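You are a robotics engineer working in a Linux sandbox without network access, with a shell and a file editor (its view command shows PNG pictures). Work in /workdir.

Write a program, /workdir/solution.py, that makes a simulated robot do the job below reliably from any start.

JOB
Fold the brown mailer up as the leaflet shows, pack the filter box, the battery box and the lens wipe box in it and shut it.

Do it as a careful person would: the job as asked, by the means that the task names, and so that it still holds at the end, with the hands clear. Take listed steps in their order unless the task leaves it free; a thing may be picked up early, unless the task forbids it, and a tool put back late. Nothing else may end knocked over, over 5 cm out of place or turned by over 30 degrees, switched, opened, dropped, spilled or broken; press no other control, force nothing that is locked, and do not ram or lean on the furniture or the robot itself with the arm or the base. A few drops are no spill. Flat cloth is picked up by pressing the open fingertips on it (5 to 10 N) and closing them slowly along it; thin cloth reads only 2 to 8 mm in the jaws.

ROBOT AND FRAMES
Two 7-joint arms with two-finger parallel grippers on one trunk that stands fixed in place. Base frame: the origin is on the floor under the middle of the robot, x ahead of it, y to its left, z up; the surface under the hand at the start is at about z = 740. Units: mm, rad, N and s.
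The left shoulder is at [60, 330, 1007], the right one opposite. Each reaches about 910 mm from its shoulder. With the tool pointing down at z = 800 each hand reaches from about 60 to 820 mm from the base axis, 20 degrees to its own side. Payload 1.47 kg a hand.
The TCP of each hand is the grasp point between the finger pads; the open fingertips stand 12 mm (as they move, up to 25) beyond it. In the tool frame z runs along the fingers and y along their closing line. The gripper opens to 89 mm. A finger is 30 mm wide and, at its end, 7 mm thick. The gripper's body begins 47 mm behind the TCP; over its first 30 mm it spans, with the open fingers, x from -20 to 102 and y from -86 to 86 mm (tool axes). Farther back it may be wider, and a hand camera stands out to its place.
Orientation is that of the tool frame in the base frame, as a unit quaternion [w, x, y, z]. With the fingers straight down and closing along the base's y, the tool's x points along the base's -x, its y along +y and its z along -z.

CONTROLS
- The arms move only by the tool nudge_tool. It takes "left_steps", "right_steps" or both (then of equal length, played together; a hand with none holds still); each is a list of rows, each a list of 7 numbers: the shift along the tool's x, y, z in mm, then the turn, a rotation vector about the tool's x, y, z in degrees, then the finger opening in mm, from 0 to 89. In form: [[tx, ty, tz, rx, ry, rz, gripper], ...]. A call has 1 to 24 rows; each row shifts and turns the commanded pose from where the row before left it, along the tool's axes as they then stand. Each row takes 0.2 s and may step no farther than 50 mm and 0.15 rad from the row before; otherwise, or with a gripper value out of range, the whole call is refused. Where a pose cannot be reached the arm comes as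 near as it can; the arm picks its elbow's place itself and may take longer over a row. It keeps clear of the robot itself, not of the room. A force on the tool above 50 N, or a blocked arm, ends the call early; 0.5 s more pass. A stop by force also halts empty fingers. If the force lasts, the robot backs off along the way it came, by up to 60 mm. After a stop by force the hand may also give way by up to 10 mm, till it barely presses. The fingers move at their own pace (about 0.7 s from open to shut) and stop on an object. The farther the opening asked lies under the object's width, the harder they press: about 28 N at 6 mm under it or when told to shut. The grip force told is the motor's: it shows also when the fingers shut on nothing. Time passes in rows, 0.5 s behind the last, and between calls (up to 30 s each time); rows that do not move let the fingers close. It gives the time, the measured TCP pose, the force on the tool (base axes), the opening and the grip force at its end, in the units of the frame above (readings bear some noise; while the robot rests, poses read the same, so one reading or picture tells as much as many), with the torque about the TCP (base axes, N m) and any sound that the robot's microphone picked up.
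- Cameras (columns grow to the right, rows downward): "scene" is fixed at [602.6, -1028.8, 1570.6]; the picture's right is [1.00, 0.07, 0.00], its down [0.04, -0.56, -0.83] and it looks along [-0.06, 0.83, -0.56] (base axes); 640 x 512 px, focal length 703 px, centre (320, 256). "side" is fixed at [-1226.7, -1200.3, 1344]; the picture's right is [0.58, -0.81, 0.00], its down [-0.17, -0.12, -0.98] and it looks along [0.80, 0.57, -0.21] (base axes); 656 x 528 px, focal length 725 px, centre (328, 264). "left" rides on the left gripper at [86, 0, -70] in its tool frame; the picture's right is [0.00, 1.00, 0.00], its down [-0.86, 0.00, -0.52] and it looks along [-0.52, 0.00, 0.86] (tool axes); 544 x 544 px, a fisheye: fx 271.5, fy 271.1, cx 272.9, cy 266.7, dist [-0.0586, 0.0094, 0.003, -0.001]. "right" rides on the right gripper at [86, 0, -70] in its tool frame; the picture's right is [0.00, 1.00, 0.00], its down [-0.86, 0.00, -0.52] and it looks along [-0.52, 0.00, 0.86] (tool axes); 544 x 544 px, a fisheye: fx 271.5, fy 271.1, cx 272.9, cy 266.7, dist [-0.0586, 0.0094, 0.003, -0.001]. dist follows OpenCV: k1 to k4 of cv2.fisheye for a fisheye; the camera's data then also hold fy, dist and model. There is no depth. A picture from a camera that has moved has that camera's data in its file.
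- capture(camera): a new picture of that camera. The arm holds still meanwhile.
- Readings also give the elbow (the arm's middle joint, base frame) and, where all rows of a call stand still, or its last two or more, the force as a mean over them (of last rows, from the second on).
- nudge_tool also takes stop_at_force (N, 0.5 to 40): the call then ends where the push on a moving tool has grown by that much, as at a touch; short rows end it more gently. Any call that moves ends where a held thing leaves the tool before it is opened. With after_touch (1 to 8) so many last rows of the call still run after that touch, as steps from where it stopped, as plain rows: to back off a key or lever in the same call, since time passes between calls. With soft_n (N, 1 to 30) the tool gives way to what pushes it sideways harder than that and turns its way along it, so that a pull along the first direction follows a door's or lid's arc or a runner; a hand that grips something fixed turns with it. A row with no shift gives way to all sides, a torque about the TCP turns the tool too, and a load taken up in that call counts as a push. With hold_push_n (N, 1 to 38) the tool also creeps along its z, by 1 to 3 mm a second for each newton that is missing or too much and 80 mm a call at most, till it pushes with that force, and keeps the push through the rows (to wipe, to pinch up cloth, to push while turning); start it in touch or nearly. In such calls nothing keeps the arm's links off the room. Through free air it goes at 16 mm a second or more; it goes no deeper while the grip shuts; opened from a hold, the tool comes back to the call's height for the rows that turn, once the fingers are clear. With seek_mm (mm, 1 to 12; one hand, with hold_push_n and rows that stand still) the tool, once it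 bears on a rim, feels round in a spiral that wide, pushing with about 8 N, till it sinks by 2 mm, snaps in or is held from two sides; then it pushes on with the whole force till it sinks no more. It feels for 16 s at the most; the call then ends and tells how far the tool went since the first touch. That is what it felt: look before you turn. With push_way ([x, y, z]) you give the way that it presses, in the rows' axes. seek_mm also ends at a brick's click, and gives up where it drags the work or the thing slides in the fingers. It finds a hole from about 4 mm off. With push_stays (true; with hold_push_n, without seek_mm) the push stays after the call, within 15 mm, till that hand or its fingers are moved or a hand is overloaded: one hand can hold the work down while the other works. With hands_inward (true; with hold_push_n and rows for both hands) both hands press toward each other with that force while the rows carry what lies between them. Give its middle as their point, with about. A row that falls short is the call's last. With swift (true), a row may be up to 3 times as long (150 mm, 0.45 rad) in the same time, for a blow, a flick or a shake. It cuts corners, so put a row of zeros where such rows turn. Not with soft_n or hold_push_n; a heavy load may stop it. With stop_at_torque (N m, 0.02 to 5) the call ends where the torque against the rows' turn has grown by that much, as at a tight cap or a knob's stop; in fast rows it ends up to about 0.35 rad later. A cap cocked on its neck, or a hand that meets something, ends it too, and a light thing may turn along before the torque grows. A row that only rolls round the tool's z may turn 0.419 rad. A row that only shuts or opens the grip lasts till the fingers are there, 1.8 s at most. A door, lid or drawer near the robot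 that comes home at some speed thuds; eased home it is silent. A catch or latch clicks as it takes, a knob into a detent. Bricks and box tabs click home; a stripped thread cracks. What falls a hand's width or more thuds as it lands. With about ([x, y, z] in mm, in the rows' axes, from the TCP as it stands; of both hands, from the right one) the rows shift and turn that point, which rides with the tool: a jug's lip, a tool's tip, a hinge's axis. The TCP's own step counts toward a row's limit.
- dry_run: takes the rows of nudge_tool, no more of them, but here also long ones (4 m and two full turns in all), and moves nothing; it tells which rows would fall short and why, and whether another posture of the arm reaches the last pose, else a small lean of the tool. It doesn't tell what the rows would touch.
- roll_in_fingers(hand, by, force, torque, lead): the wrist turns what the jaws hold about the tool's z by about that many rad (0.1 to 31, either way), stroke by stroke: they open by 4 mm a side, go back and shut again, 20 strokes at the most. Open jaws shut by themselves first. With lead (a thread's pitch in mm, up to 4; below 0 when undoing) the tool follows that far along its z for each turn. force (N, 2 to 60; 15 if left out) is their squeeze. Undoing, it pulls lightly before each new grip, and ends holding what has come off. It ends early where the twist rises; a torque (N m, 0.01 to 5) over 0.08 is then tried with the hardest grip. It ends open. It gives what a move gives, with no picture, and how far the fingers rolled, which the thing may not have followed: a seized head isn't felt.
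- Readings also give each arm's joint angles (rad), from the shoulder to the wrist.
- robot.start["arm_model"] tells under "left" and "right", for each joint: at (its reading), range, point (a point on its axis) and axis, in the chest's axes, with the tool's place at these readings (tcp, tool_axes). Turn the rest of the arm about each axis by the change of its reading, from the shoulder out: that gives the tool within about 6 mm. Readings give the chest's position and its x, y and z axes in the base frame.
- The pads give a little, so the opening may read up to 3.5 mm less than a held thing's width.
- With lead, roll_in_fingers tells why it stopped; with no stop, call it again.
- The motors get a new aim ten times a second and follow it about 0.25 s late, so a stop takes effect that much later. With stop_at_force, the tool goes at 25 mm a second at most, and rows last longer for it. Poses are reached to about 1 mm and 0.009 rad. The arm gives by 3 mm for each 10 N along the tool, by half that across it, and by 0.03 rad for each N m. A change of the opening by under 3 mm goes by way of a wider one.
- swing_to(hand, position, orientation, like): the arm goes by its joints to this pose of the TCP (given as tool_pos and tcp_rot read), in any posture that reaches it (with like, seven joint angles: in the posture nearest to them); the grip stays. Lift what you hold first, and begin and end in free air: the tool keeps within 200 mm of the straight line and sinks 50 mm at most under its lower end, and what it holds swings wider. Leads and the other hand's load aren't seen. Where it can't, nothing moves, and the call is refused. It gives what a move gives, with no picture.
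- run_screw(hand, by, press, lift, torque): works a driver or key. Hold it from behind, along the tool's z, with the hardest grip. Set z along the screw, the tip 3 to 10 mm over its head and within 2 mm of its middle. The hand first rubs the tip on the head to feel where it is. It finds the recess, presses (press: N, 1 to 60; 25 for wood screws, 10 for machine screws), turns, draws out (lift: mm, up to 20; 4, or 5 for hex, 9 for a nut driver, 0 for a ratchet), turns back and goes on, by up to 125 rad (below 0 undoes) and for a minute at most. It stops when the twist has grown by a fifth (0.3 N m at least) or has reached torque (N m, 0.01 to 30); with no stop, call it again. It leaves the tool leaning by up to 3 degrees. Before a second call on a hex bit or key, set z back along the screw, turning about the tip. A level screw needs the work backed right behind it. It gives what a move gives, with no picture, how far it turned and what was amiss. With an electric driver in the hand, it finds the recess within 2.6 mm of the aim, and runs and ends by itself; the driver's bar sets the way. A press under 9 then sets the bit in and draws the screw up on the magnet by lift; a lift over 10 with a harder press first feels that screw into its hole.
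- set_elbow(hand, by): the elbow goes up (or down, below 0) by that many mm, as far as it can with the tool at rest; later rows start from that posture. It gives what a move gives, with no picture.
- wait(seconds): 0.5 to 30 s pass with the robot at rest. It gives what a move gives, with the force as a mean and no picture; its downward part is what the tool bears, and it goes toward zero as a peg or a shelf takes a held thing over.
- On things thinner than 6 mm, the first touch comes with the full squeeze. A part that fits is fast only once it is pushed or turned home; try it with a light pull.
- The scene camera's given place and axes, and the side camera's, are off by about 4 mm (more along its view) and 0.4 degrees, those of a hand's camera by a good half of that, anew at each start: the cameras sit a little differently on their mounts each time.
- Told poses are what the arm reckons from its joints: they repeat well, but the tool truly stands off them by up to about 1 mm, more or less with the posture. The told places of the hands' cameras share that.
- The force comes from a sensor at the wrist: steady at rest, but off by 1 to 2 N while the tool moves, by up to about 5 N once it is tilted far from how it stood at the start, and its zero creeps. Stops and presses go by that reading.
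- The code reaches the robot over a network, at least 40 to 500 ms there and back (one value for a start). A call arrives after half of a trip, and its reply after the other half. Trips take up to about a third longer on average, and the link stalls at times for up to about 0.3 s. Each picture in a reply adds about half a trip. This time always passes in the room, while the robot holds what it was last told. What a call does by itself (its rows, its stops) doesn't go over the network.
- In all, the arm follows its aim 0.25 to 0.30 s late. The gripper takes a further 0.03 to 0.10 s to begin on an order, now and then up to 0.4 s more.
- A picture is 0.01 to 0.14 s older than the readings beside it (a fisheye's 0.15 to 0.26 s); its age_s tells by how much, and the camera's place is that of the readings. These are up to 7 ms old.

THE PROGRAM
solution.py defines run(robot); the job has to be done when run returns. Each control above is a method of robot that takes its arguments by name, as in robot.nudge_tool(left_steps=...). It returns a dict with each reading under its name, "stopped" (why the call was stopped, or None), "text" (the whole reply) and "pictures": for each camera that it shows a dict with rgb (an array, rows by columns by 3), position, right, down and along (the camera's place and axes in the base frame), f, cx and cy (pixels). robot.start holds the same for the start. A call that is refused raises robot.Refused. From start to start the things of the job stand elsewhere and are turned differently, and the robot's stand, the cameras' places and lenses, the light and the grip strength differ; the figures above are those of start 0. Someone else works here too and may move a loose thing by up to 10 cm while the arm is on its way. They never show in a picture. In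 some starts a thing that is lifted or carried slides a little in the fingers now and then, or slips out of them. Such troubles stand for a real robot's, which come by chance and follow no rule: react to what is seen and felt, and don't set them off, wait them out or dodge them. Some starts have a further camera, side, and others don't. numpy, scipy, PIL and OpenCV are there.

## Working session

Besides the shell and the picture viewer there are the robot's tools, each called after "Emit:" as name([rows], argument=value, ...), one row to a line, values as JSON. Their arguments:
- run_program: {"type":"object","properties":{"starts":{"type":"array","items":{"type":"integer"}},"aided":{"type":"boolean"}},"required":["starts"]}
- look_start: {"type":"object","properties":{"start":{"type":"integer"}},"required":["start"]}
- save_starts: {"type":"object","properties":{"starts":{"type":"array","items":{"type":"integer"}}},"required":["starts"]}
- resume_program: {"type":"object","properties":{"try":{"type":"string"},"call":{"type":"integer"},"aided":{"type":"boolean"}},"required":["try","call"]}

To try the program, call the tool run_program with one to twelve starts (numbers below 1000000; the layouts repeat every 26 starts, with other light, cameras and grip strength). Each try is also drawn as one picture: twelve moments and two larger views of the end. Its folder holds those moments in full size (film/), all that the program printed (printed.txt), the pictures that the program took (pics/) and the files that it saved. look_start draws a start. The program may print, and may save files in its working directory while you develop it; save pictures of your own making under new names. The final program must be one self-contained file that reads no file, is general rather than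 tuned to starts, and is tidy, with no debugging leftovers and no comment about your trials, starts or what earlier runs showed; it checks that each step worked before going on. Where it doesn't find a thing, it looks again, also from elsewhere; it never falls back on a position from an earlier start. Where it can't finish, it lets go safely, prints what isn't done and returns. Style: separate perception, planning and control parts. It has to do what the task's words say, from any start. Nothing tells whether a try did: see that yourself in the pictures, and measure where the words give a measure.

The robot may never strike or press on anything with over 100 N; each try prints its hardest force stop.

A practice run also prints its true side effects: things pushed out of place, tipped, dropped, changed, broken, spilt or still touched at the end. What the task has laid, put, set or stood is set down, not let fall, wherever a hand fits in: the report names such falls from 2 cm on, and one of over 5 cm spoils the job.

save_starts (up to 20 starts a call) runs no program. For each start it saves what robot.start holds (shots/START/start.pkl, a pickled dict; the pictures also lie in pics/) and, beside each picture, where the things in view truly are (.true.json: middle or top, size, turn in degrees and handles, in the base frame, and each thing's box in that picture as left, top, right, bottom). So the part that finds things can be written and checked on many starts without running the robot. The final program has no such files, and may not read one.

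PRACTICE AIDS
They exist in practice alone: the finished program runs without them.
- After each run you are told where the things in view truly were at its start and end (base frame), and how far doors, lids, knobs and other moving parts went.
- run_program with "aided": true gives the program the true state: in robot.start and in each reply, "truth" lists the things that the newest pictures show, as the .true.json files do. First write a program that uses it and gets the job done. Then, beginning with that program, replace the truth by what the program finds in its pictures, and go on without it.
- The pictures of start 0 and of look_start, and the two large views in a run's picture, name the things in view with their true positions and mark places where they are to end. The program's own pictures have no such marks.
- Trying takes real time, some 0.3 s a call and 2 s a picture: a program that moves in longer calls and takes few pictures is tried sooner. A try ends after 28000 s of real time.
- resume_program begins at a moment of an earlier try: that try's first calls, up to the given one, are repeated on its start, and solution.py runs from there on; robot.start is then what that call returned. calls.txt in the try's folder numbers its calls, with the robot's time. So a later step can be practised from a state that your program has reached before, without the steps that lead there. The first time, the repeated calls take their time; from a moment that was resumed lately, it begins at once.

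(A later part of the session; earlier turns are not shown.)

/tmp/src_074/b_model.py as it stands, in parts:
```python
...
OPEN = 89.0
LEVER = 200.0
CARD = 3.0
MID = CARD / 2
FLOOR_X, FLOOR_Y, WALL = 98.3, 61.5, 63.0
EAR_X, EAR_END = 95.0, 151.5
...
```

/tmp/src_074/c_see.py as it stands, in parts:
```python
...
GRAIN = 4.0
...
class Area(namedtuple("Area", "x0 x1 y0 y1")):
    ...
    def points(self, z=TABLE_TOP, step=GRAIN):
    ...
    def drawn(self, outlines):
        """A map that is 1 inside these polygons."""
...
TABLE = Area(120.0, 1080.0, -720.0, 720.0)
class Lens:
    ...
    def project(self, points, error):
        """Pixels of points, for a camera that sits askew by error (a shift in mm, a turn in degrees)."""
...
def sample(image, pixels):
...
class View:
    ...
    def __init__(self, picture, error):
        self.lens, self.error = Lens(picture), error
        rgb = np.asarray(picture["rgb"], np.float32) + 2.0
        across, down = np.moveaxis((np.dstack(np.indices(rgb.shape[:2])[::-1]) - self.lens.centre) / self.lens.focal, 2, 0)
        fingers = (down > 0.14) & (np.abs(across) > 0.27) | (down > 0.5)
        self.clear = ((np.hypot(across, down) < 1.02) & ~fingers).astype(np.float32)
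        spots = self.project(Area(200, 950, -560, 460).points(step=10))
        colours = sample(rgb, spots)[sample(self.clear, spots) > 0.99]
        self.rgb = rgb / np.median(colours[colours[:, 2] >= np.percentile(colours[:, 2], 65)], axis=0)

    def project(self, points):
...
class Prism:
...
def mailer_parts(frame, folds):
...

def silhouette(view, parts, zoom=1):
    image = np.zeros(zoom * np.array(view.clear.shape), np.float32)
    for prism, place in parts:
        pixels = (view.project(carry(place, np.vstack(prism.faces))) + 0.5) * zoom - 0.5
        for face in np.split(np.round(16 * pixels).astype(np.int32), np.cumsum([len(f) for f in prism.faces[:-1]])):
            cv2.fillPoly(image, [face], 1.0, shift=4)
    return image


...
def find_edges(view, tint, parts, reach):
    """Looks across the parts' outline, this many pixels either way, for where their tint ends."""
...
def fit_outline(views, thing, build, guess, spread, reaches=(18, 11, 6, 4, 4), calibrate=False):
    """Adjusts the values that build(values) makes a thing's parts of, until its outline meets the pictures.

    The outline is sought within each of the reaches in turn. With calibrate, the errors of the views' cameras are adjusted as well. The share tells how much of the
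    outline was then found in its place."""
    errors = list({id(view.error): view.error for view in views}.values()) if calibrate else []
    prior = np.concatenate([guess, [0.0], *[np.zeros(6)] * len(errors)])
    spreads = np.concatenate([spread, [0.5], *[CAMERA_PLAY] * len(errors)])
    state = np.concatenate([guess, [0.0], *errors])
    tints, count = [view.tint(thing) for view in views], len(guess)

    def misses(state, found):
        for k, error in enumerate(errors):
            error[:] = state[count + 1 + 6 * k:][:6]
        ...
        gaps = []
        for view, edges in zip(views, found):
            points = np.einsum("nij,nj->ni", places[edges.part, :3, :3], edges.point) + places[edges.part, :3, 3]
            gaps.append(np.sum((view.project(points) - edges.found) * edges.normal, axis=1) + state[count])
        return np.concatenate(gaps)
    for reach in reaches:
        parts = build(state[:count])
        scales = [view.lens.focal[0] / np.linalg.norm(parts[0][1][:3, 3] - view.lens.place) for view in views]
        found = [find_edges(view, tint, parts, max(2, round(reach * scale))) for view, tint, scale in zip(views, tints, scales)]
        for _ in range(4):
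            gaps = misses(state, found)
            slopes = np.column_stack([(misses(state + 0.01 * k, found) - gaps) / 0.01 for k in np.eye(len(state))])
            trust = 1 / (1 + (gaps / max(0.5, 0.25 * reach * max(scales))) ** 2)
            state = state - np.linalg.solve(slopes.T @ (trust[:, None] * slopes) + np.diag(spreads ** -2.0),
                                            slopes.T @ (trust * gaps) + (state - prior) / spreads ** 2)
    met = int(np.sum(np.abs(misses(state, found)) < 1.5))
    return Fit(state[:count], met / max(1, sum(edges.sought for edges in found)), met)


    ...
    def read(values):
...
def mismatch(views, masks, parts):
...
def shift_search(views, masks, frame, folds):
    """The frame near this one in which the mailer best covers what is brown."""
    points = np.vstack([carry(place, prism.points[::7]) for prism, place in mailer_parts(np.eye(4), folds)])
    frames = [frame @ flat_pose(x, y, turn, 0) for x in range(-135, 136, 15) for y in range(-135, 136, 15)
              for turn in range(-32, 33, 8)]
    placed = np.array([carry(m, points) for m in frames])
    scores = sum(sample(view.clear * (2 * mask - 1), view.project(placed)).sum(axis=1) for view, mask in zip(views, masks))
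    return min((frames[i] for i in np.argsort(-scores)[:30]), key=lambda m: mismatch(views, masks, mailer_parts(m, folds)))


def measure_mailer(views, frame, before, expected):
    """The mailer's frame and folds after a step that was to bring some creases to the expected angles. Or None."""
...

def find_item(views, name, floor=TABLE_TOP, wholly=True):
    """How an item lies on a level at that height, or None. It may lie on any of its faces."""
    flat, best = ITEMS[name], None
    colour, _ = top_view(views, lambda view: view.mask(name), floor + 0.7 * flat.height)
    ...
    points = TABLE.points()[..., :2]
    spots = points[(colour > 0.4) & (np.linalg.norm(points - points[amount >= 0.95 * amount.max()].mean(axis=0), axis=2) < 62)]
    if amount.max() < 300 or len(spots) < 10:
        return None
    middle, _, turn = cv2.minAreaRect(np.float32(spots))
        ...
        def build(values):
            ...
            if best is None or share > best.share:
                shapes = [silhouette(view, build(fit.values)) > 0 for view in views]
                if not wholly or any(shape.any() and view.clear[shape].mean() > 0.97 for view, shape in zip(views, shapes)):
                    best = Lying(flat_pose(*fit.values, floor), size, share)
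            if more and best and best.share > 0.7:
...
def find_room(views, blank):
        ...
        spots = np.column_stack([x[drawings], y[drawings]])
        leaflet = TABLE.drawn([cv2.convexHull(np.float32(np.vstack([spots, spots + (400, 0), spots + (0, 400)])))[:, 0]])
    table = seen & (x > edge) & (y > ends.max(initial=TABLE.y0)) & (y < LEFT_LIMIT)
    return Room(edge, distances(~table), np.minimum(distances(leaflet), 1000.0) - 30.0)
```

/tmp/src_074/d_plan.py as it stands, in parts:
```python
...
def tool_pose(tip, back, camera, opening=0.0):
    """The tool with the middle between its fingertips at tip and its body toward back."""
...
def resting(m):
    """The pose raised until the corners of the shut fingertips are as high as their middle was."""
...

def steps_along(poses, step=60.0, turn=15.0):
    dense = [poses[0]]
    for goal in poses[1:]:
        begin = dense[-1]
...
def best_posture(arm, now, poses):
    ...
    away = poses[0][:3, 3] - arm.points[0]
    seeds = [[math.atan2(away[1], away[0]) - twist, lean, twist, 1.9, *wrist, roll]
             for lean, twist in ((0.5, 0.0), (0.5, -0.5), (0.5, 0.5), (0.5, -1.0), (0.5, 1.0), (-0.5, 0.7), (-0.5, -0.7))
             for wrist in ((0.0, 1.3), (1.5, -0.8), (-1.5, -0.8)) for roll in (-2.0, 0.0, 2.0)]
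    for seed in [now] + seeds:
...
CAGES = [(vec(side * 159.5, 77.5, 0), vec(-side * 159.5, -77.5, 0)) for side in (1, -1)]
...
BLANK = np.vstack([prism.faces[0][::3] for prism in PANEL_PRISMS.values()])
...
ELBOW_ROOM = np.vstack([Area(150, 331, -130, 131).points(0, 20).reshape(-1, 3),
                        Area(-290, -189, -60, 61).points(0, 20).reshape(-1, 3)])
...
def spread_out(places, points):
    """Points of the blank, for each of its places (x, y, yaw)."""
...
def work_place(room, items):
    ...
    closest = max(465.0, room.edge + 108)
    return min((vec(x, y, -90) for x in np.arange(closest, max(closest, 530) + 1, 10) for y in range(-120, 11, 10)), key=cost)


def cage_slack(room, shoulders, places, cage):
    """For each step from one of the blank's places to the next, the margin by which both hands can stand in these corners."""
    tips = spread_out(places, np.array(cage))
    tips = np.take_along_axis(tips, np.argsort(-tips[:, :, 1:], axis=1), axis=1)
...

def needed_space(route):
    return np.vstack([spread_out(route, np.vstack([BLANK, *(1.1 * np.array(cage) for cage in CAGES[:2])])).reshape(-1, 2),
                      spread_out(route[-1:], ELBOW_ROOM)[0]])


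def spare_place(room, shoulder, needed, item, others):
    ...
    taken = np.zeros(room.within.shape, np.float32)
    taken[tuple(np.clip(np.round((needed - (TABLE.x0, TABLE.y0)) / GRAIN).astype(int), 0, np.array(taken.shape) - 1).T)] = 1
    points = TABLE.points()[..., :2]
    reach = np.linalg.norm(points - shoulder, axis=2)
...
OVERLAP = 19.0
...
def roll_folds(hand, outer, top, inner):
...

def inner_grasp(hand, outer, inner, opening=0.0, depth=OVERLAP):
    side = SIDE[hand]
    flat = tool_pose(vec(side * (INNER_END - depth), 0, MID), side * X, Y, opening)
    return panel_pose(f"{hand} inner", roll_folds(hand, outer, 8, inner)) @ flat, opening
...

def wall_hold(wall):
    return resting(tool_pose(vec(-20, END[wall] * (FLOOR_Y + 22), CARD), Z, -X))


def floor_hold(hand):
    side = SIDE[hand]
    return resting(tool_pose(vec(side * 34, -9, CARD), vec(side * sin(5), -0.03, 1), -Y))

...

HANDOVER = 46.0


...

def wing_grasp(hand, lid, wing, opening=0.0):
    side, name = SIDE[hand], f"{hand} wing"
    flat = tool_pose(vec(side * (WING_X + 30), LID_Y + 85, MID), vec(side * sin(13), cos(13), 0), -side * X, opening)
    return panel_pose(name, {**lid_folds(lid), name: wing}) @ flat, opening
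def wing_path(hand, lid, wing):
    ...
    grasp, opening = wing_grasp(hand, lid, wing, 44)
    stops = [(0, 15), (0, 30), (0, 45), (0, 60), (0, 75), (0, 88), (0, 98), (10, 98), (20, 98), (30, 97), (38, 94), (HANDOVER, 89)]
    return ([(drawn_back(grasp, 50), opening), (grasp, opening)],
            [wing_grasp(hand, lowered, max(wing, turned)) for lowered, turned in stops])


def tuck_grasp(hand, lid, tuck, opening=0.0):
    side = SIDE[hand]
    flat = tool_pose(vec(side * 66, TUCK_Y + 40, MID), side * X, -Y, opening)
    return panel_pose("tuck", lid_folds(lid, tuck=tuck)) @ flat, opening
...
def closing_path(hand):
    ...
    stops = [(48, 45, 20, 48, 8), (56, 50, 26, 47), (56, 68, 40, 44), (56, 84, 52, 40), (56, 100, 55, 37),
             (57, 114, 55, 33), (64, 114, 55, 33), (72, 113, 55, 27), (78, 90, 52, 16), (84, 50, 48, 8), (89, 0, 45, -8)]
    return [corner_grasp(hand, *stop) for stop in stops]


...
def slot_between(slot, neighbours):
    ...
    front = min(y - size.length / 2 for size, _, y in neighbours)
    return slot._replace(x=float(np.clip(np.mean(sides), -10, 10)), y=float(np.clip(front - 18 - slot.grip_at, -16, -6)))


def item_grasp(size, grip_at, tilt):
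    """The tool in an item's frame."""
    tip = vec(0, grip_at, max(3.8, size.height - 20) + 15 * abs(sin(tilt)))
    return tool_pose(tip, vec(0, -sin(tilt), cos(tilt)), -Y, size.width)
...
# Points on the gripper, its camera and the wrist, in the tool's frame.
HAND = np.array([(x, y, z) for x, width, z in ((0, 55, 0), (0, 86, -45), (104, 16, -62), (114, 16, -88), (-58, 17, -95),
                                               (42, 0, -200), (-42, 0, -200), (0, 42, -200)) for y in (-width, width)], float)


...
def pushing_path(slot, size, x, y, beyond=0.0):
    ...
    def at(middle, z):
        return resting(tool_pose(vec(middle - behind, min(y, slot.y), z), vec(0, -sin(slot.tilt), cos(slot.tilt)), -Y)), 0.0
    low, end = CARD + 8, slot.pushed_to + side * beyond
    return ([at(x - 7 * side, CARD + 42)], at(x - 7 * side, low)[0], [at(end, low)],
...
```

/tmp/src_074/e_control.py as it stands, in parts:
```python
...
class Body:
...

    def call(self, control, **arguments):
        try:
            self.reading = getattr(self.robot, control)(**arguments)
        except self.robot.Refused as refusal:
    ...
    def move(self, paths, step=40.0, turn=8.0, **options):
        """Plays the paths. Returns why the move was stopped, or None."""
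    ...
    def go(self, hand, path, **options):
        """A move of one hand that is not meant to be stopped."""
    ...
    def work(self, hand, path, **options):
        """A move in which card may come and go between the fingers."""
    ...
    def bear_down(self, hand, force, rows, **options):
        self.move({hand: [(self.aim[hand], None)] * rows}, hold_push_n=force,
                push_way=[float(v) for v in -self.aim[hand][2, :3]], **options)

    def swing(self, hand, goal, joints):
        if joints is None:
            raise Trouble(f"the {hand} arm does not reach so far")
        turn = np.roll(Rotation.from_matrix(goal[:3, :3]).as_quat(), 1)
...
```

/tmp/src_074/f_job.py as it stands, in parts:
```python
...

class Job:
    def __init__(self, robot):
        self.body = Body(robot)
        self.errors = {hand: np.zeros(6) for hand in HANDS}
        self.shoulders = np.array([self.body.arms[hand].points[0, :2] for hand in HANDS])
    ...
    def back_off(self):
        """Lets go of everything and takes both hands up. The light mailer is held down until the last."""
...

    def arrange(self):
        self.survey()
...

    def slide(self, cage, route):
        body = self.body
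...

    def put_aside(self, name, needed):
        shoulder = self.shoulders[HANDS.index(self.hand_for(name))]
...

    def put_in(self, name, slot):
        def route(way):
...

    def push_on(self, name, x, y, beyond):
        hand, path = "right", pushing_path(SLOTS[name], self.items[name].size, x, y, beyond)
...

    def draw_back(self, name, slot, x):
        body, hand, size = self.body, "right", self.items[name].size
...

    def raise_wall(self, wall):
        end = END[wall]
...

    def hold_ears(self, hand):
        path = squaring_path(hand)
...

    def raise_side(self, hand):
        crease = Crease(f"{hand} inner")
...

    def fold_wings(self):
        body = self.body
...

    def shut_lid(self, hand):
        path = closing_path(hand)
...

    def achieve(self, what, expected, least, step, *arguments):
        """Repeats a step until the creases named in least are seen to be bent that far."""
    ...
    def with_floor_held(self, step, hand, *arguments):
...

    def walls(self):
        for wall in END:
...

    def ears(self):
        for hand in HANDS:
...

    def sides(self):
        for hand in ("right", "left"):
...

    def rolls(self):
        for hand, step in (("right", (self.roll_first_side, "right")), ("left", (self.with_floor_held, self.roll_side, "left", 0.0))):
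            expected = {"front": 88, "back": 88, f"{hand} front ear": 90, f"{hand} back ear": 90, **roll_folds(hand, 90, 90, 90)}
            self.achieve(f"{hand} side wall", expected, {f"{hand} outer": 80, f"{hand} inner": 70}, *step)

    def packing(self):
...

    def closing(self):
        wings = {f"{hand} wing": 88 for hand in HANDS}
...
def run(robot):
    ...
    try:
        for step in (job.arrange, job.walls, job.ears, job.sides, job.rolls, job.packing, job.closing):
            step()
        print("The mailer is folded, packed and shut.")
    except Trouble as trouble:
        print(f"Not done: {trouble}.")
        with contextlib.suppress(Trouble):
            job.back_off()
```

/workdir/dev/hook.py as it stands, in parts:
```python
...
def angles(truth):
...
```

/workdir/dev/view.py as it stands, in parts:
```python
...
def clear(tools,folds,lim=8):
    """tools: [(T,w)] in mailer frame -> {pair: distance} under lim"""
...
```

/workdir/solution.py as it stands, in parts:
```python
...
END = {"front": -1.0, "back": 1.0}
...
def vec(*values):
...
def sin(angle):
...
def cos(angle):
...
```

```bash
cd /workdir && cat > /tmp/tidy.py <<'EOF'
import re
def patch(path, pairs):
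    s=open(path).read()
    for a,b in pairs:
        assert s.count(a)==1,(path,a,s.count(a))
        s=s.replace(a,b)
    open(path,'w').write(s)

patch('src/b_model.py',[
("FLOOR_X, FLOOR_Y, WALL = 98.3, 61.5, 63.0","FLOOR_X, FLOOR_Y = 98.3, 61.5"),
("LEVER = 200.0\n","LEVER = 200.0  # weighs a turn in rad against a shift in mm\n"),
])
patch('src/c_see.py',[
("""        across, down = np.moveaxis((np.dstack(np.indices(rgb.shape[:2])[::-1]) - self.lens.centre) / self.lens.focal, 2, 0)
""","""        pixels = np.dstack(np.indices(rgb.shape[:2])[::-1])
        across, down = np.moveaxis((pixels - self.lens.centre) / self.lens.focal, 2, 0)
"""),
("""def silhouette(view, parts, zoom=1):
""","""def silhouette(view, parts, zoom=1):
    \"\"\"An image that is 1 where a view would show these parts (prism, pose).\"\"\"
"""),
("""    The outline is sought within each of the reaches in turn. With calibrate, the errors of the views' cameras are adjusted as well. The share tells how much of the
    outline was then found in its place.\"\"\"
""","""    The outline is sought within each of the reaches in turn. With calibrate, the errors of the views' cameras
    are adjusted as well. The fit's share tells how much of the outline was then found in its place.\"\"\"
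"""),
("""        found = [find_edges(view, tint, parts, max(2, round(reach * scale))) for view, tint, scale in zip(views, tints, scales)]
""","""        found = [find_edges(view, tint, parts, max(2, round(reach * scale)))
                 for view, tint, scale in zip(views, tints, scales)]
"""),
("""    scores = sum(sample(view.clear * (2 * mask - 1), view.project(placed)).sum(axis=1) for view, mask in zip(views, masks))
    return min((frames[i] for i in np.argsort(-scores)[:30]), key=lambda m: mismatch(views, masks, mailer_parts(m, folds)))
""","""    scores = sum(sample(view.clear * (2 * mask - 1), view.project(placed)).sum(axis=1)
                 for view, mask in zip(views, masks))
    likely = [frames[i] for i in np.argsort(-scores)[:30]]
    return min(likely, key=lambda m: mismatch(views, masks, mailer_parts(m, folds)))
"""),
("""    spots = points[(colour > 0.4) & (np.linalg.norm(points - points[amount >= 0.95 * amount.max()].mean(axis=0), axis=2) < 62)]
""","""    densest = points[amount >= 0.95 * amount.max()].mean(axis=0)
    spots = points[(colour > 0.4) & (np.linalg.norm(points - densest, axis=2) < 62)]
"""),
("""                shapes = [silhouette(view, build(fit.values)) > 0 for view in views]
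                if not wholly or any(shape.any() and view.clear[shape].mean() > 0.97 for view, shape in zip(views, shapes)):
""","""                if not wholly or any(in_full_view(view, build(fit.values)) for view in views):
"""),
("""def find_item(views, name,""","""def in_full_view(view, parts):
    shape = silhouette(view, parts) > 0
    return shape.any() and view.clear[shape].mean() > 0.97


def find_item(views, name,"""),
("""        leaflet = TABLE.drawn([cv2.convexHull(np.float32(np.vstack([spots, spots + (400, 0), spots + (0, 400)])))[:, 0]])
""","""        with_all_behind = np.vstack([spots, spots + (400, 0), spots + (0, 400)])
        leaflet = TABLE.drawn([cv2.convexHull(np.float32(with_all_behind))[:, 0]])
"""),
])
patch('src/d_plan.py',[
("""def steps_along(poses, step=60.0, turn=15.0):
""","""def steps_along(poses, step=60.0, turn=15.0):
    \"\"\"Poses at about even steps through these ones.\"\"\"
"""),
("""    seeds = [[math.atan2(away[1], away[0]) - twist, lean, twist, 1.9, *wrist, roll]
             for lean, twist in ((0.5, 0.0), (0.5, -0.5), (0.5, 0.5), (0.5, -1.0), (0.5, 1.0), (-0.5, 0.7), (-0.5, -0.7))
""","""    shoulders = ((0.5, 0.0), (0.5, -0.5), (0.5, 0.5), (0.5, -1.0), (0.5, 1.0), (-0.5, 0.7), (-0.5, -0.7))
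    seeds = [[math.atan2(away[1], away[0]) - twist, lean, twist, 1.9, *wrist, roll] for lean, twist in shoulders
"""),
("""    return min((vec(x, y, -90) for x in np.arange(closest, max(closest, 530) + 1, 10) for y in range(-120, 11, 10)), key=cost)
""","""    places = [vec(x, y, -90) for x in np.arange(closest, max(closest, 530) + 1, 10) for y in range(-120, 11, 10)]
    return min(places, key=cost)
"""),
("""    \"\"\"For each step from one of the blank's places to the next, the margin by which both hands can stand in these corners.\"\"\"
""","""    \"\"\"For each step between the blank's places, the margin by which both hands can stand in these corners.\"\"\"
"""),
("""def needed_space(route):
    return np.vstack([spread_out(route, np.vstack([BLANK, *(1.1 * np.array(cage) for cage in CAGES[:2])])).reshape(-1, 2),
                      spread_out(route[-1:], ELBOW_ROOM)[0]])
""","""def needed_space(route):
    \"\"\"Points of the table that have to be free for sliding the blank along a route and folding it at the end.\"\"\"
    with_fingers = np.vstack([BLANK, *(1.1 * np.array(cage) for cage in CAGES[:2])])
    return np.vstack([spread_out(route, with_fingers).reshape(-1, 2), spread_out(route[-1:], ELBOW_ROOM)[0]])
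"""),
("""    taken[tuple(np.clip(np.round((needed - (TABLE.x0, TABLE.y0)) / GRAIN).astype(int), 0, np.array(taken.shape) - 1).T)] = 1
""","""    cells = np.round((needed - (TABLE.x0, TABLE.y0)) / GRAIN).astype(int)
    taken[tuple(np.clip(cells, 0, np.array(taken.shape) - 1).T)] = 1
"""),
("""    stops = [(0, 15), (0, 30), (0, 45), (0, 60), (0, 75), (0, 88), (0, 98), (10, 98), (20, 98), (30, 97), (38, 94), (HANDOVER, 89)]
""","""    stops = [(0, 15), (0, 30), (0, 45), (0, 60), (0, 75), (0, 88), (0, 98),
             (10, 98), (20, 98), (30, 97), (38, 94), (HANDOVER, 89)]
"""),
("""             (57, 114, 55, 33), (64, 114, 55, 33), (72, 113, 55, 27), (78, 90, 52, 16), (84, 50, 48, 8), (89, 0, 45, -8)]
""","""             (57, 114, 55, 33), (64, 114, 55, 33), (72, 113, 55, 27), (78, 90, 52, 16), (84, 50, 48, 8),
             (89, 0, 45, -8)]
"""),
("""    return slot._replace(x=float(np.clip(np.mean(sides), -10, 10)), y=float(np.clip(front - 18 - slot.grip_at, -16, -6)))
""","""    return slot._replace(x=float(np.clip(np.mean(sides), -10, 10)),
                         y=float(np.clip(front - 18 - slot.grip_at, -16, -6)))
"""),
("""HAND = np.array([(x, y, z) for x, width, z in ((0, 55, 0), (0, 86, -45), (104, 16, -62), (114, 16, -88), (-58, 17, -95),
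                                               (42, 0, -200), (-42, 0, -200), (0, 42, -200)) for y in (-width, width)], float)
""","""HALF_HAND = np.array([(0, 55, 0), (0, 86, -45), (104, 16, -62), (114, 16, -88), (-58, 17, -95),
                      (42, 0, -200), (-42, 0, -200), (0, 42, -200)], float)
HAND = np.vstack([HALF_HAND, HALF_HAND * (1, -1, 1)])
"""),
("""        return resting(tool_pose(vec(middle - behind, min(y, slot.y), z), vec(0, -sin(slot.tilt), cos(slot.tilt)), -Y)), 0.0
""","""        tip = vec(middle - behind, min(y, slot.y), z)
        return resting(tool_pose(tip, vec(0, -sin(slot.tilt), cos(slot.tilt)), -Y)), 0.0
"""),
("""def inner_grasp(hand, outer, inner, opening=0.0, depth=OVERLAP):
""","""def inner_grasp(hand, outer, inner, opening=0.0, depth=OVERLAP):
    \"\"\"A hand on the free edge of its side's inner wall.\"\"\"
"""),
("""def wall_hold(wall):
""","""def wall_hold(wall):
    \"\"\"The shut fingers on the front or the back wall while that lies flat.\"\"\"
"""),
("""def floor_hold(hand):
""","""def floor_hold(hand):
    \"\"\"The shut fingers on the floor, out of the way of the other hand's work.\"\"\"
"""),
("""def wing_grasp(hand, lid, wing, opening=0.0):
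""","""def wing_grasp(hand, lid, wing, opening=0.0):
    \"\"\"A hand on its side's wing of the lid, from above.\"\"\"
"""),
("""def tuck_grasp(hand, lid, tuck, opening=0.0):
""","""def tuck_grasp(hand, lid, tuck, opening=0.0):
    \"\"\"A hand on its end of the tuck flap, from the side.\"\"\"
"""),
("""def item_grasp(size, grip_at, tilt):
    \"\"\"The tool in an item's frame.\"\"\"
""","""def item_grasp(size, grip_at, tilt):
    \"\"\"The tool that grips an item, in the item's frame.\"\"\"
"""),
("""HANDOVER = 46.0
""","""# The lid's angle at which the side walls keep the wings in.
HANDOVER = 46.0
"""),
])
patch('src/e_control.py',[
("""        self.move({hand: [(self.aim[hand], None)] * rows}, hold_push_n=force,
                push_way=""","""        self.move({hand: [(self.aim[hand], None)] * rows}, hold_push_n=force,
                  push_way="""),
("""    def call(self, control, **arguments):
""","""    def call(self, control, **arguments):
        \"\"\"Calls one of the robot's controls, keeps its readings and counts the clicks that it heard.\"\"\"
"""),
("""    def swing(self, hand, goal, joints):
""","""    def swing(self, hand, goal, joints):
        \"\"\"Takes a hand through free air to a pose, in the posture of these joint angles.\"\"\"
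"""),
])
def doc(sig,text): return (f"    def {sig}:\n", f"    def {sig}:\n        \"\"\"{text}\"\"\"\n")
patch('src/f_job.py',[
("class Job:\n","class Job:\n    \"\"\"The steps of the job, and what has been seen of the mailer (its frame and folds) and of the items.\"\"\"\n\n"),
doc("arrange(self)","Gets the blank to where both hands can fold it, with the items out of its way."),
doc("slide(self, cage, route)","Slides the blank along a route between a finger of each hand."),
doc("put_aside(self, name, needed)","Moves an item to the nearest place that is clear of the needed points."),
doc("put_in(self, name, slot)","Sets an item down in the mailer and, if its slot says so, pushes it to the side."),
doc("push_on(self, name, x, y, beyond)","Pushes an item that lies short of its side once more."),
doc("draw_back(self, name, slot, x)","Draws an item away from the front wall, where the tuck flap is to go."),
doc("raise_wall(self, wall)","Stands the front or the back wall up: the left hand holds it while the right one takes its ear."),
doc("hold_ears(self, hand)","Draws the front and the back wall upright and presses the mailer down by this side's ears."),
doc("raise_side(self, hand)","Lifts a side's inner wall and sets the crease of the outer wall by it."),
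doc("fold_wings(self)","Both hands turn the lid's wings in and lower the lid by them."),
doc("shut_lid(self, hand)","Leads the tuck flap in behind the front wall and presses the lid home."),
doc("achieve(self, what, expected, least, step, *arguments)","X"),
doc("walls(self)","Stands the front and the back wall up."),
doc("ears(self)","Turns the four ears in."),
doc("sides(self)","Raises both side walls; a first one that is rolled too early jams the other side's ears."),
doc("rolls(self)","Rolls both side walls over the ears until their tabs click into the floor."),
doc("closing(self)","Folds the wings and the tuck flap in and shuts the lid."),
("""        \"\"\"X\"\"\"\n""",""),
("""        for hand, step in (("right", (self.roll_first_side, "right")), ("left", (self.with_floor_held, self.roll_side, "left", 0.0))):
            expected = {"front": 88, "back": 88, f"{hand} front ear": 90, f"{hand} back ear": 90, **roll_folds(hand, 90, 90, 90)}
            self.achieve(f"{hand} side wall", expected, {f"{hand} outer": 80, f"{hand} inner": 70}, *step)
""","""        for hand, step in (("right", self.roll_first_side), ("left", self.roll_second_side)):
            ears = {f"{hand} {wall} ear": 90 for wall in END}
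            expected = {**dict.fromkeys(END, 88), **ears, **roll_folds(hand, 90, 90, 90)}
            self.achieve(f"{hand} side wall", expected, {f"{hand} outer": 80, f"{hand} inner": 70}, step, hand)
"""),
("""    def rolls(self):
""","""    def roll_second_side(self, hand):
        self.with_floor_held(self.roll_side, hand, 0.0)

    def rolls(self):
"""),
("""    try:
        for step in (job.arrange, job.walls, job.ears, job.sides, job.rolls, job.packing, job.closing):
            step()
        print("The mailer is folded, packed and shut.")
    except Trouble as trouble:
        print(f"Not done: {trouble}.")
        with contextlib.suppress(Trouble):
            job.back_off()
""","""    steps = [("laying the blank out", job.arrange), ("raising the front and the back wall", job.walls),
             ("turning the ears in", job.ears), ("raising the side walls", job.sides),
             ("rolling the side walls over", job.rolls), ("packing", job.packing), ("shutting the lid", job.closing)]
    for done, (_, step) in enumerate(steps):
        try:
            step()
        except Trouble as trouble:
            with contextlib.suppress(Trouble):
                job.back_off()
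            print(f"Stopped because {trouble}. Not done: {', '.join(name for name, _ in steps[done:])}.")
            return
    print("The mailer is folded, packed and shut.")
"""),
])
import glob
for f in sorted(glob.glob('src/[a-e]_*.py')):
    s=open(f).read().rstrip('\n')+'\n\n\n'; open(f,'w').write(s)
EOF
python3 /tmp/tidy.py && dev/build.sh && python3 /tmp/lint.py; grep -n -i -E "trial|start [0-9]|run [0-9]|debug|truth|note" solution.py; cat dev/sum.py
```

```text
unused def run
no doc: ['pose', 'run', 'misses', 'cost', 'push', 'fold_ear']
1348:        """Notes where the items lie that are in the mailer, in its frame."""
import re,sys,glob,math
for d in sorted(glob.glob('/workdir/runs/%s_*'%sys.argv[1]),key=lambda d:int(d.split('start')[1])):
    st={}; ev=[]; t=''
    for l in open(d+'/log.txt'):
        if '|' in l:
            st.update(re.findall(r'(\S+?)=(\S+)',l.split('|')[-1])); t=l.split()[0]
        if '!!' in l or 'leant' in l or 'out of reach' in l or ('force' in l and '>>' in l): ev.append(t+' '+l.strip()[:90])
        if 'clamped' in l: ev.append('clamp')
    pos=''
    try:
        x,y,z,yaw=map(float,re.match(r'(-?\d+),(-?\d+),(-?\d+)_y(-?\d+)',st['~']).groups()); c,s=math.cos(math.radians(yaw)),math.sin(math.radians(yaw))
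        for n in ('fil','bat','len'):
            a,b=map(float,re.match(r'(-?\d+),(-?\d+)',st[n]).groups()); pos+=' %.0f,%.0f'%((a-x)*c+(b-y)*s,-(a-x)*s+(b-y)*c)
    except KeyError: pass
    print(d.split('_')[-1],' '.join(k+st.get(k,'?') for k in ('f','b','lid','tuck','Ltop','Lin','Rtop','Rin')),'|',pos,'|',' ; '.join(ev))
```

Emit:
run_program(starts=[100,101,102,103,104,105,106,107,108,109,110,111], aided=false)

```text
start 100: the program ran to its end; ended at 1192 s after 493 calls; force stops 0; side effects: none; picture: runs/075_start100/film.png
truly, at the start (base frame, mm): brown mailer middle [568.0, -14.0, 741.0], turned -82.0 degrees; filter box middle [486.0, 288.0, 748.0], turned 83.0 degrees; brown mailer inside top [572.0, -14.0, 743.0], turned -82.0 degrees; battery box middle [477.0, -259.0, 751.0], turned -82.0 degrees; lens wipe box middle [731.0, -308.0, 749.0], turned 173.0 degrees; brown mailer right front ear middle [495.0, -149.0, 741.0], turned to -0.0 degrees (shut 90.0, open 0.0); brown mailer left front ear middle [459.0, 93.0, 741.0], turned to -0.0 degrees (shut 90.0, open 0.0); brown mailer front wall middle [476.0, -28.0, 741.0], turned to 0.0 degrees (shut 90.0, open 0.0); brown mailer right wall top middle [592.0, -177.0, 741.0], turned to 0.0 degrees (shut 90.0, open 0.0); brown mailer right inner wall middle [597.0, -211.0, 741.0], turned to 0.0 degrees (shut 90.0, open 0.0); brown mailer right outer wall middle [587.0, -143.0, 741.0], turned to 0.0 degrees (shut 90.0, open 0.0); brown mailer left outer wall middle [549.0, 114.0, 741.0], turned to 0.0 degrees (shut 90.0, open 0.0); brown mailer left wall top middle [544.0, 149.0, 741.0], turned to 0.0 degrees (shut 90.0, open 0.0); brown mailer left inner wall middle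 [539.0, 183.0, 741.0], turned to 0.0 degrees (shut 90.0, open 0.0); brown mailer right back ear middle [677.0, -122.0, 741.0], turned to 0.0 degrees (shut 90.0, open 0.0); brown mailer left back ear middle [641.0, 120.0, 741.0], turned to 0.0 degrees (shut 90.0, open 0.0)
truly, at the end (base frame, mm): brown mailer middle [515.0, -31.0, 741.0], turned -87.0 degrees; filter box middle [494.0, -28.0, 751.0], turned 93.0 degrees; brown mailer inside top [519.0, -31.0, 743.0], turned -87.0 degrees; battery box middle [526.0, 29.0, 754.0], turned -87.0 degrees; lens wipe box middle [532.0, -83.0, 752.0], turned -85.0 degrees; brown mailer left wall top middle [510.0, 64.0, 805.0], turned to 88.1 degrees (shut 90.0, open 0.0); brown mailer right wall top middle [521.0, -126.0, 805.0], turned to 87.9 degrees (shut 90.0, open 0.0); brown mailer left front ear middle [475.0, 62.0, 772.0], turned to 89.5 degrees (shut 90.0, open 0.0); brown mailer right front ear middle [487.0, -128.0, 772.0], turned to 89.5 degrees (shut 90.0, open 0.0); brown mailer left lid wing middle [511.0, 57.0, 780.0], turned to 87.9 degrees (shut 90.0, open 0.0); brown mailer right lid wing middle [521.0, -119.0, 780.0], turned to 88.3 degrees (shut 90.0, open 0.0); brown mailer lid middle [516.0, -31.0, 804.0], turned to 90.4 degrees (shut 90.0, open 0.0); brown mailer left outer wall middle [510.0, 67.0, 773.0], turned to 89.6 degrees (shut 90.0, open 0.0); brown mailer left inner wall middle [510.0, 61.0, 774.0], turned to 92.3 degrees (shut 90.0, open 0.0); brown mailer right inner wall middle [521.0, -123.0, 774.0], turned to 92.2 degrees (shut 90.0, open 0.0); brown mailer right outer wall middle [521.0, -130.0, 773.0], turned to 89.6 degrees (shut 90.0, open 0.0)
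truly, parts that move: brown mailer right front ear turns from 90 (shut) to 0 (open) degrees: -0 at the start, -0.8 to 146.5 on the way, 89.5 at the end; brown mailer left front ear turns from 90 (shut) to 0 (open) degrees: -0 at the start, -2 to 147.7 on the way, 89.5 at the end; brown mailer front wall turns from 90 (shut) to 0 (open) degrees: 0 at the start, 0 to 135.9 on the way, 89.2 at the end; brown mailer right wall top turns from 90 (shut) to 0 (open) degrees: 0 at the start, -2.7 to 91.2 on the way, 87.9 at the end; brown mailer right inner wall turns from 90 (shut) to 0 (open) degrees: 0 at the start, 0 to 140.3 on the way, 92.2 at the end; brown mailer right outer wall turns from 90 (shut) to 0 (open) degrees: 0 at the start, -0.1 to 90.5 on the way, 89.6 at the end; brown mailer left outer wall turns from 90 (shut) to 0 (open) degrees: 0 at the start, 0 to 90.5 on the way, 89.6 at the end; brown mailer left wall top turns from 90 (shut) to 0 (open) degrees: 0 at the start, -1.1 to 90.1 on the way, 88.1 at the end
Trying again: a move was stopped: stopped in row 18 (right hand): the held thing left the tool; the commanded pose is now the measured one.
Trying again: the battery box is not where it was.
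Trying again: a move was stopped: stopped in row 8 (right hand): the held thing left the tool; the commanded pose is now the measured one.
The mailer is folded, packed and shut.

start 101: the program ran to its end; ended at 1242 s after 503 calls; force stops 0; side effects: none; picture: runs/075_start101/film.png
truly, at the start (base frame, mm): brown mailer middle [501.0, 43.0, 741.0], turned -128.0 degrees; filter box middle [488.0, 381.0, 748.0], turned -36.0 degrees; brown mailer inside top [504.0, 41.0, 743.0], turned -128.0 degrees; battery box middle [493.0, -203.0, 751.0], turned -70.0 degrees; lens wipe box middle [404.0, -224.0, 749.0], turned 161.0 degrees; brown mailer right back ear middle [499.0, -110.0, 741.0], turned to 0.0 degrees (shut 90.0, open 0.0); brown mailer right wall top middle [401.0, -88.0, 741.0], turned to 0.0 degrees (shut 90.0, open 0.0); brown mailer right inner wall middle [380.0, -115.0, 741.0], turned to 0.0 degrees (shut 90.0, open 0.0); brown mailer right outer wall middle [422.0, -60.0, 741.0], turned to 0.0 degrees (shut 90.0, open 0.0); brown mailer right lid wing middle [581.0, -157.0, 741.0], turned to 0.0 degrees (shut 90.0, open 0.0); brown mailer right front ear middle [354.0, 2.0, 741.0], turned to -0.0 degrees (shut 90.0, open 0.0); brown mailer back wall middle [575.0, -14.0, 741.0], turned to -0.0 degrees (shut 90.0, open 0.0); brown mailer lid middle [647.0, -69.0, 741.0], turned to -0.0 degrees (shut 90.0, open 0.0); brown mailer front wall middle [428.0, 100.0, 741.0], turned to 0.0 degrees (shut 90.0, open 0.0); brown mailer left front ear middle [503.0, 196.0, 741.0], turned to -0.0 degrees (shut 90.0, open 0.0); brown mailer left outer wall middle [580.0, 146.0, 741.0], turned to 0.0 degrees (shut 90.0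, open 0.0)
truly, at the end (base frame, mm): brown mailer middle [493.0, -30.0, 741.0], turned -86.0 degrees; filter box middle [474.0, -26.0, 751.0], turned -86.0 degrees; brown mailer inside top [497.0, -30.0, 743.0], turned -86.0 degrees; battery box middle [503.0, 29.0, 754.0], turned -86.0 degrees; lens wipe box middle [510.0, -82.0, 752.0], turned -84.0 degrees; brown mailer left wall top middle [487.0, 65.0, 804.0], turned to 91.3 degrees (shut 90.0, open 0.0); brown mailer right wall top middle [500.0, -125.0, 805.0], turned to 87.0 degrees (shut 90.0, open 0.0); brown mailer left front ear middle [453.0, 62.0, 772.0], turned to 89.6 degrees (shut 90.0, open 0.0); brown mailer left lid wing middle [488.0, 57.0, 781.0], turned to 87.9 degrees (shut 90.0, open 0.0); brown mailer right front ear middle [466.0, -128.0, 772.0], turned to 89.6 degrees (shut 90.0, open 0.0); brown mailer right lid wing middle [500.0, -118.0, 781.0], turned to 87.9 degrees (shut 90.0, open 0.0); brown mailer lid middle [495.0, -30.0, 804.0], turned to 90.5 degrees (shut 90.0, open 0.0); brown mailer left outer wall middle [486.0, 68.0, 773.0], turned to 89.6 degrees (shut 90.0, open 0.0); brown mailer left inner wall middle [487.0, 61.0, 773.0], turned to 89.1 degrees (shut 90.0, open 0.0); brown mailer right inner wall middle [500.0, -122.0, 774.0], turned to 93.4 degrees (shut 90.0, open 0.0); brown mailer right outer wall middle [500.0, -129.0, 773.0], turned to 89.6 degrees (shut 90.0, open 0.0)
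truly, parts that move: brown mailer right back ear turns from 90 (shut) to 0 (open) degrees: 0 at the start, -0.9 to 139.9 on the way, 89.5 at the end; brown mailer right wall top turns from 90 (shut) to 0 (open) degrees: 0 at the start, -2.6 to 90.8 on the way, 87 at the end; brown mailer right inner wall turns from 90 (shut) to 0 (open) degrees: 0 at the start, 0 to 140 on the way, 93.4 at the end; brown mailer right outer wall turns from 90 (shut) to 0 (open) degrees: 0 at the start, -0.2 to 90.5 on the way, 89.6 at the end; brown mailer right lid wing turns from 90 (shut) to 0 (open) degrees: 0 at the start, -0.2 to 88.9 on the way, 87.9 at the end; brown mailer right front ear turns from 90 (shut) to 0 (open) degrees: -0 at the start, -0.7 to 146.1 on the way, 89.6 at the end; brown mailer back wall turns from 90 (shut) to 0 (open) degrees: -0 at the start, -0.1 to 136.2 on the way, 90.1 at the end; brown mailer lid turns from 90 (shut) to 0 (open) degrees: -0 at the start, -0.9 to 93.7 on the way, 90.5 at the end
Trying again: a move was stopped: stopped in row 12 (right hand): the held thing left the tool; the commanded pose is now the measured one.
Trying again: a move was stopped: stopped in row 10 (right hand): the held thing left the tool; the commanded pose is now the measured one.
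Trying again: the battery box has moved.
The mailer is folded, packed and shut.

start 102: the program ran to its end; ended at 1059 s after 425 calls; force stops 0; side effects: none; picture: runs/075_start102/film.png
truly, at the start (base frame, mm): brown mailer middle [528.0, 122.0, 741.0], turned -101.0 degrees; filter box middle [428.0, 377.0, 748.0], turned -148.0 degrees; brown mailer inside top [532.0, 122.0, 743.0], turned -101.0 degrees; battery box middle [534.0, -187.0, 751.0], turned -145.0 degrees; lens wipe box middle [751.0, -178.0, 749.0], turned 96.0 degrees; brown mailer left front ear middle [462.0, 260.0, 741.0], turned to -0.0 degrees (shut 90.0, open 0.0); brown mailer left outer wall middle [553.0, 250.0, 741.0], turned to 0.0 degrees (shut 90.0, open 0.0); brown mailer left wall top middle [560.0, 284.0, 741.0], turned to 0.0 degrees (shut 90.0, open 0.0); brown mailer left inner wall middle [567.0, 318.0, 741.0], turned to 0.0 degrees (shut 90.0, open 0.0); brown mailer front wall middle [437.0, 140.0, 741.0], turned to 0.0 degrees (shut 90.0, open 0.0); brown mailer left back ear middle [642.0, 225.0, 741.0], turned to 0.0 degrees (shut 90.0, open 0.0); brown mailer back wall middle [619.0, 104.0, 741.0], turned to -0.0 degrees (shut 90.0, open 0.0); brown mailer right inner wall middle [489.0, -73.0, 741.0], turned to 0.0 degrees (shut 90.0, open 0.0); brown mailer right wall top middle [496.0, -39.0, 741.0], turned to 0.0 degrees (shut 90.0, open 0.0); brown mailer right outer wall middle [503.0, -5.0, 741.0], turned to 0.0 degrees (shut 90.0, open 0.0); brown mailer right front ear middle [414.0, 20.0, 741.0], turned to -0.0 degrees (shut 90.0, open 0.0)
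truly, at the end (base frame, mm): brown mailer middle [474.0, -23.0, 741.0], turned -84.0 degrees; filter box middle [459.0, -20.0, 751.0], turned 96.0 degrees; brown mailer inside top [478.0, -22.0, 743.0], turned -84.0 degrees; lens wipe box middle [498.0, -73.0, 752.0], turned 97.0 degrees; brown mailer left wall top middle [464.0, 72.0, 805.0], turned to 89.3 degrees (shut 90.0, open 0.0); brown mailer right wall top middle [484.0, -118.0, 805.0], turned to 84.1 degrees (shut 90.0, open 0.0); brown mailer left front ear middle [430.0, 68.0, 772.0], turned to 89.5 degrees (shut 90.0, open 0.0); brown mailer left lid wing middle [465.0, 64.0, 780.0], turned to 87.9 degrees (shut 90.0, open 0.0); brown mailer right front ear middle [450.0, -121.0, 772.0], turned to 89.5 degrees (shut 90.0, open 0.0); brown mailer lid middle [475.0, -23.0, 804.0], turned to 89.8 degrees (shut 90.0, open 0.0); brown mailer right lid wing middle [484.0, -110.0, 780.0], turned to 88.4 degrees (shut 90.0, open 0.0); brown mailer left outer wall middle [464.0, 75.0, 773.0], turned to 89.6 degrees (shut 90.0, open 0.0); brown mailer left inner wall middle [465.0, 69.0, 774.0], turned to 91.1 degrees (shut 90.0, open 0.0); brown mailer right inner wall middle [484.0, -114.0, 774.0], turned to 95.9 degrees (shut 90.0, open 0.0); brown mailer right outer wall middle [485.0, -121.0, 773.0], turned to 89.6 degrees (shut 90.0, open 0.0); brown mailer tuck flap middle [416.0, -29.0, 775.0], turned to 89.8 degrees (shut 90.0, open 0.0)
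truly, parts that move: brown mailer left front ear turns from 90 (shut) to 0 (open) degrees: -0 at the start, -2.1 to 149.6 on the way, 89.5 at the end; brown mailer left outer wall turns from 90 (shut) to 0 (open) degrees: 0 at the start, -0.1 to 90.5 on the way, 89.6 at the end; brown mailer left wall top turns from 90 (shut) to 0 (open) degrees: 0 at the start, -2.6 to 91.2 on the way, 89.3 at the end; brown mailer left inner wall turns from 90 (shut) to 0 (open) degrees: 0 at the start, 0 to 139.9 on the way, 91.1 at the end; brown mailer front wall turns from 90 (shut) to 0 (open) degrees: 0 at the start, 0 to 136 on the way, 89.4 at the end; brown mailer left back ear turns from 90 (shut) to 0 (open) degrees: 0 at the start, -1.2 to 142.7 on the way, 89.6 at the end; brown mailer back wall turns from 90 (shut) to 0 (open) degrees: -0 at the start, -0.1 to 136.5 on the way, 90.9 at the end; brown mailer right inner wall turns from 90 (shut) to 0 (open) degrees: 0 at the start, 0 to 139.8 on the way, 95.9 at the end
The mailer is folded, packed and shut.

start 103: the program ran to its end; ended at 1127 s after 447 calls; force stops 0; side effects: none; picture: runs/075_start103/film.png
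truly, at the start (base frame, mm): brown mailer middle [516.0, 68.0, 741.0], turned -93.0 degrees; filter box middle [427.0, 417.0, 748.0], turned 165.0 degrees; brown mailer inside top [520.0, 67.0, 743.0], turned -93.0 degrees; battery box middle [381.0, -201.0, 751.0], turned -41.0 degrees; lens wipe box middle [605.0, -267.0, 749.0], turned -57.0 degrees; brown mailer left front ear middle [431.0, 194.0, 741.0], turned to -0.0 degrees (shut 90.0, open 0.0); brown mailer right inner wall middle [506.0, -131.0, 741.0], turned to 0.0 degrees (shut 90.0, open 0.0); brown mailer right wall top middle [508.0, -97.0, 741.0], turned to 0.0 degrees (shut 90.0, open 0.0); brown mailer left wall top middle [525.0, 232.0, 741.0], turned to 0.0 degrees (shut 90.0, open 0.0); brown mailer left inner wall middle [526.0, 266.0, 741.0], turned to 0.0 degrees (shut 90.0, open 0.0); brown mailer left outer wall middle [523.0, 197.0, 741.0], turned to 0.0 degrees (shut 90.0, open 0.0); brown mailer right front ear middle [418.0, -50.0, 741.0], turned to -0.0 degrees (shut 90.0, open 0.0); brown mailer right outer wall middle [509.0, -62.0, 741.0], turned to 0.0 degrees (shut 90.0, open 0.0); brown mailer front wall middle [423.0, 72.0, 741.0], turned to 0.0 degrees (shut 90.0, open 0.0); brown mailer right back ear middle [601.0, -59.0, 741.0], turned to 0.0 degrees (shut 90.0, open 0.0); brown mailer left back ear middle [614.0, 185.0, 741.0], turned to 0.0 degrees (shut 90.0, open 0.0)
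truly, at the end (base frame, mm): brown mailer middle [495.0, -31.0, 741.0], turned -84.0 degrees; filter box middle [486.0, -27.0, 751.0], turned 6.0 degrees; brown mailer inside top [499.0, -30.0, 743.0], turned -84.0 degrees; battery box middle [508.0, 29.0, 754.0], turned -85.0 degrees; lens wipe box middle [520.0, -81.0, 752.0], turned -83.0 degrees; brown mailer left wall top middle [486.0, 64.0, 805.0], turned to 87.4 degrees (shut 90.0, open 0.0); brown mailer right wall top middle [505.0, -125.0, 805.0], turned to 86.5 degrees (shut 90.0, open 0.0); brown mailer left front ear middle [451.0, 61.0, 772.0], turned to 89.5 degrees (shut 90.0, open 0.0); brown mailer left lid wing middle [487.0, 57.0, 781.0], turned to 87.9 degrees (shut 90.0, open 0.0); brown mailer right front ear middle [470.0, -129.0, 772.0], turned to 89.5 degrees (shut 90.0, open 0.0); brown mailer left outer wall middle [485.0, 68.0, 773.0], turned to 89.6 degrees (shut 90.0, open 0.0); brown mailer lid middle [497.0, -30.0, 804.0], turned to 90.2 degrees (shut 90.0, open 0.0); brown mailer left inner wall middle [486.0, 61.0, 774.0], turned to 93.0 degrees (shut 90.0, open 0.0); brown mailer right lid wing middle [504.0, -118.0, 781.0], turned to 88.2 degrees (shut 90.0, open 0.0); brown mailer right inner wall middle [504.0, -122.0, 774.0], turned to 93.6 degrees (shut 90.0, open 0.0); brown mailer right outer wall middle [505.0, -129.0, 773.0], turned to 89.6 degrees (shut 90.0, open 0.0)
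truly, parts that move: brown mailer left front ear turns from 90 (shut) to 0 (open) degrees: -0 at the start, -2.4 to 148.6 on the way, 89.5 at the end; brown mailer right inner wall turns from 90 (shut) to 0 (open) degrees: 0 at the start, 0 to 141.4 on the way, 93.6 at the end; brown mailer right wall top turns from 90 (shut) to 0 (open) degrees: 0 at the start, -2.7 to 89.8 on the way, 86.5 at the end; brown mailer left wall top turns from 90 (shut) to 0 (open) degrees: 0 at the start, -2.5 to 89.2 on the way, 87.4 at the end; brown mailer left inner wall turns from 90 (shut) to 0 (open) degrees: 0 at the start, 0 to 140.8 on the way, 93 at the end; brown mailer left outer wall turns from 90 (shut) to 0 (open) degrees: 0 at the start, -0.1 to 90.5 on the way, 89.6 at the end; brown mailer right front ear turns from 90 (shut) to 0 (open) degrees: -0 at the start, -0.7 to 143.6 on the way, 89.5 at the end; brown mailer right outer wall turns from 90 (shut) to 0 (open) degrees: 0 at the start, 0 to 90.5 on the way, 89.6 at the end
Trying again: a move was stopped: stopped in row 2 (left hand): the held thing left the tool; the commanded pose is now the measured one.
The mailer is folded, packed and shut.

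start 104: the program ran to its end; ended at 1515 s after 511 calls; force stops 0; side effects: none; picture: runs/075_start104/film.png
truly, at the start (base frame, mm): brown mailer middle [542.0, 38.0, 741.0], turned 58.0 degrees; filter box middle [543.0, 368.0, 748.0], turned 162.0 degrees; brown mailer inside top [539.0, 40.0, 743.0], turned 58.0 degrees; battery box middle [497.0, -263.0, 751.0], turned 1.0 degrees; lens wipe box middle [636.0, -229.0, 749.0], turned 21.0 degrees; brown mailer left inner wall middle [435.0, -130.0, 741.0], turned to 0.0 degrees (shut 90.0, open 0.0); brown mailer lid middle [386.0, 137.0, 741.0], turned to -0.0 degrees (shut 90.0, open 0.0); brown mailer left wall top middle [454.0, -101.0, 741.0], turned to 0.0 degrees (shut 90.0, open 0.0); brown mailer back wall middle [463.0, 88.0, 741.0], turned to -0.0 degrees (shut 90.0, open 0.0); brown mailer right lid wing middle [445.0, 230.0, 741.0], turned to 0.0 degrees (shut 90.0, open 0.0); brown mailer left outer wall middle [472.0, -72.0, 741.0], turned to 0.0 degrees (shut 90.0, open 0.0); brown mailer right back ear middle [530.0, 190.0, 741.0], turned to 0.0 degrees (shut 90.0, open 0.0); brown mailer left front ear middle [554.0, -115.0, 741.0], turned to -0.0 degrees (shut 90.0, open 0.0); brown mailer tuck flap middle [312.0, 184.0, 741.0], turned to -0.0 degrees (shut 90.0, open 0.0); brown mailer left back ear middle [399.0, -16.0, 741.0], turned to 0.0 degrees (shut 90.0, open 0.0); brown mailer left lid wing middle [326.0, 44.0, 741.0], turned to 0.0 degrees (shut 90.0, open 0.0)
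truly, at the end (base frame, mm): brown mailer middle [495.0, -34.0, 741.0], turned -86.0 degrees; brown mailer inside top [499.0, -33.0, 743.0], turned -86.0 degrees; battery box middle [511.0, 27.0, 754.0], turned -87.0 degrees; lens wipe box middle [517.0, -85.0, 752.0], turned 96.0 degrees; brown mailer left wall top middle [488.0, 61.0, 805.0], turned to 85.9 degrees (shut 90.0, open 0.0); brown mailer right wall top middle [502.0, -128.0, 805.0], turned to 86.5 degrees (shut 90.0, open 0.0); brown mailer left front ear middle [455.0, 59.0, 771.0], turned to 89.6 degrees (shut 90.0, open 0.0); brown mailer left lid wing middle [490.0, 54.0, 781.0], turned to 87.9 degrees (shut 90.0, open 0.0); brown mailer right front ear middle [469.0, -131.0, 771.0], turned to 89.6 degrees (shut 90.0, open 0.0); brown mailer right lid wing middle [503.0, -121.0, 781.0], turned to 88.3 degrees (shut 90.0, open 0.0); brown mailer lid middle [497.0, -33.0, 805.0], turned to 90.2 degrees (shut 90.0, open 0.0); brown mailer left outer wall middle [488.0, 65.0, 773.0], turned to 89.6 degrees (shut 90.0, open 0.0); brown mailer left inner wall middle [489.0, 58.0, 774.0], turned to 94.5 degrees (shut 90.0, open 0.0); brown mailer right inner wall middle [502.0, -125.0, 774.0], turned to 93.5 degrees (shut 90.0, open 0.0); brown mailer right outer wall middle [503.0, -132.0, 773.0], turned to 89.6 degrees (shut 90.0, open 0.0); brown mailer tuck flap middle [437.0, -38.0, 777.0], turned to 89.4 degrees (shut 90.0, open 0.0)
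truly, parts that move: brown mailer left inner wall turns from 90 (shut) to 0 (open) degrees: 0 at the start, 0 to 140.1 on the way, 94.5 at the end; brown mailer lid turns from 90 (shut) to 0 (open) degrees: -0 at the start, -0.3 to 94.4 on the way, 90.2 at the end; brown mailer left wall top turns from 90 (shut) to 0 (open) degrees: 0 at the start, -2.7 to 88.9 on the way, 85.9 at the end; brown mailer back wall turns from 90 (shut) to 0 (open) degrees: -0 at the start, -0.1 to 136.3 on the way, 89.6 at the end; brown mailer right lid wing turns from 90 (shut) to 0 (open) degrees: 0 at the start, 0 to 89.1 on the way, 88.3 at the end; brown mailer left outer wall turns from 90 (shut) to 0 (open) degrees: 0 at the start, -0.1 to 90.5 on the way, 89.6 at the end; brown mailer right back ear turns from 90 (shut) to 0 (open) degrees: 0 at the start, -0.9 to 144 on the way, 89.5 at the end; brown mailer left front ear turns from 90 (shut) to 0 (open) degrees: -0 at the start, -2.2 to 145.2 on the way, 89.6 at the end
Trying again: the battery box has moved.
The mailer is folded, packed and shut.

start 105: the program ran to its end; ended at 1154 s after 441 calls; force stops 0; side effects: none; picture: runs/075_start105/film.png
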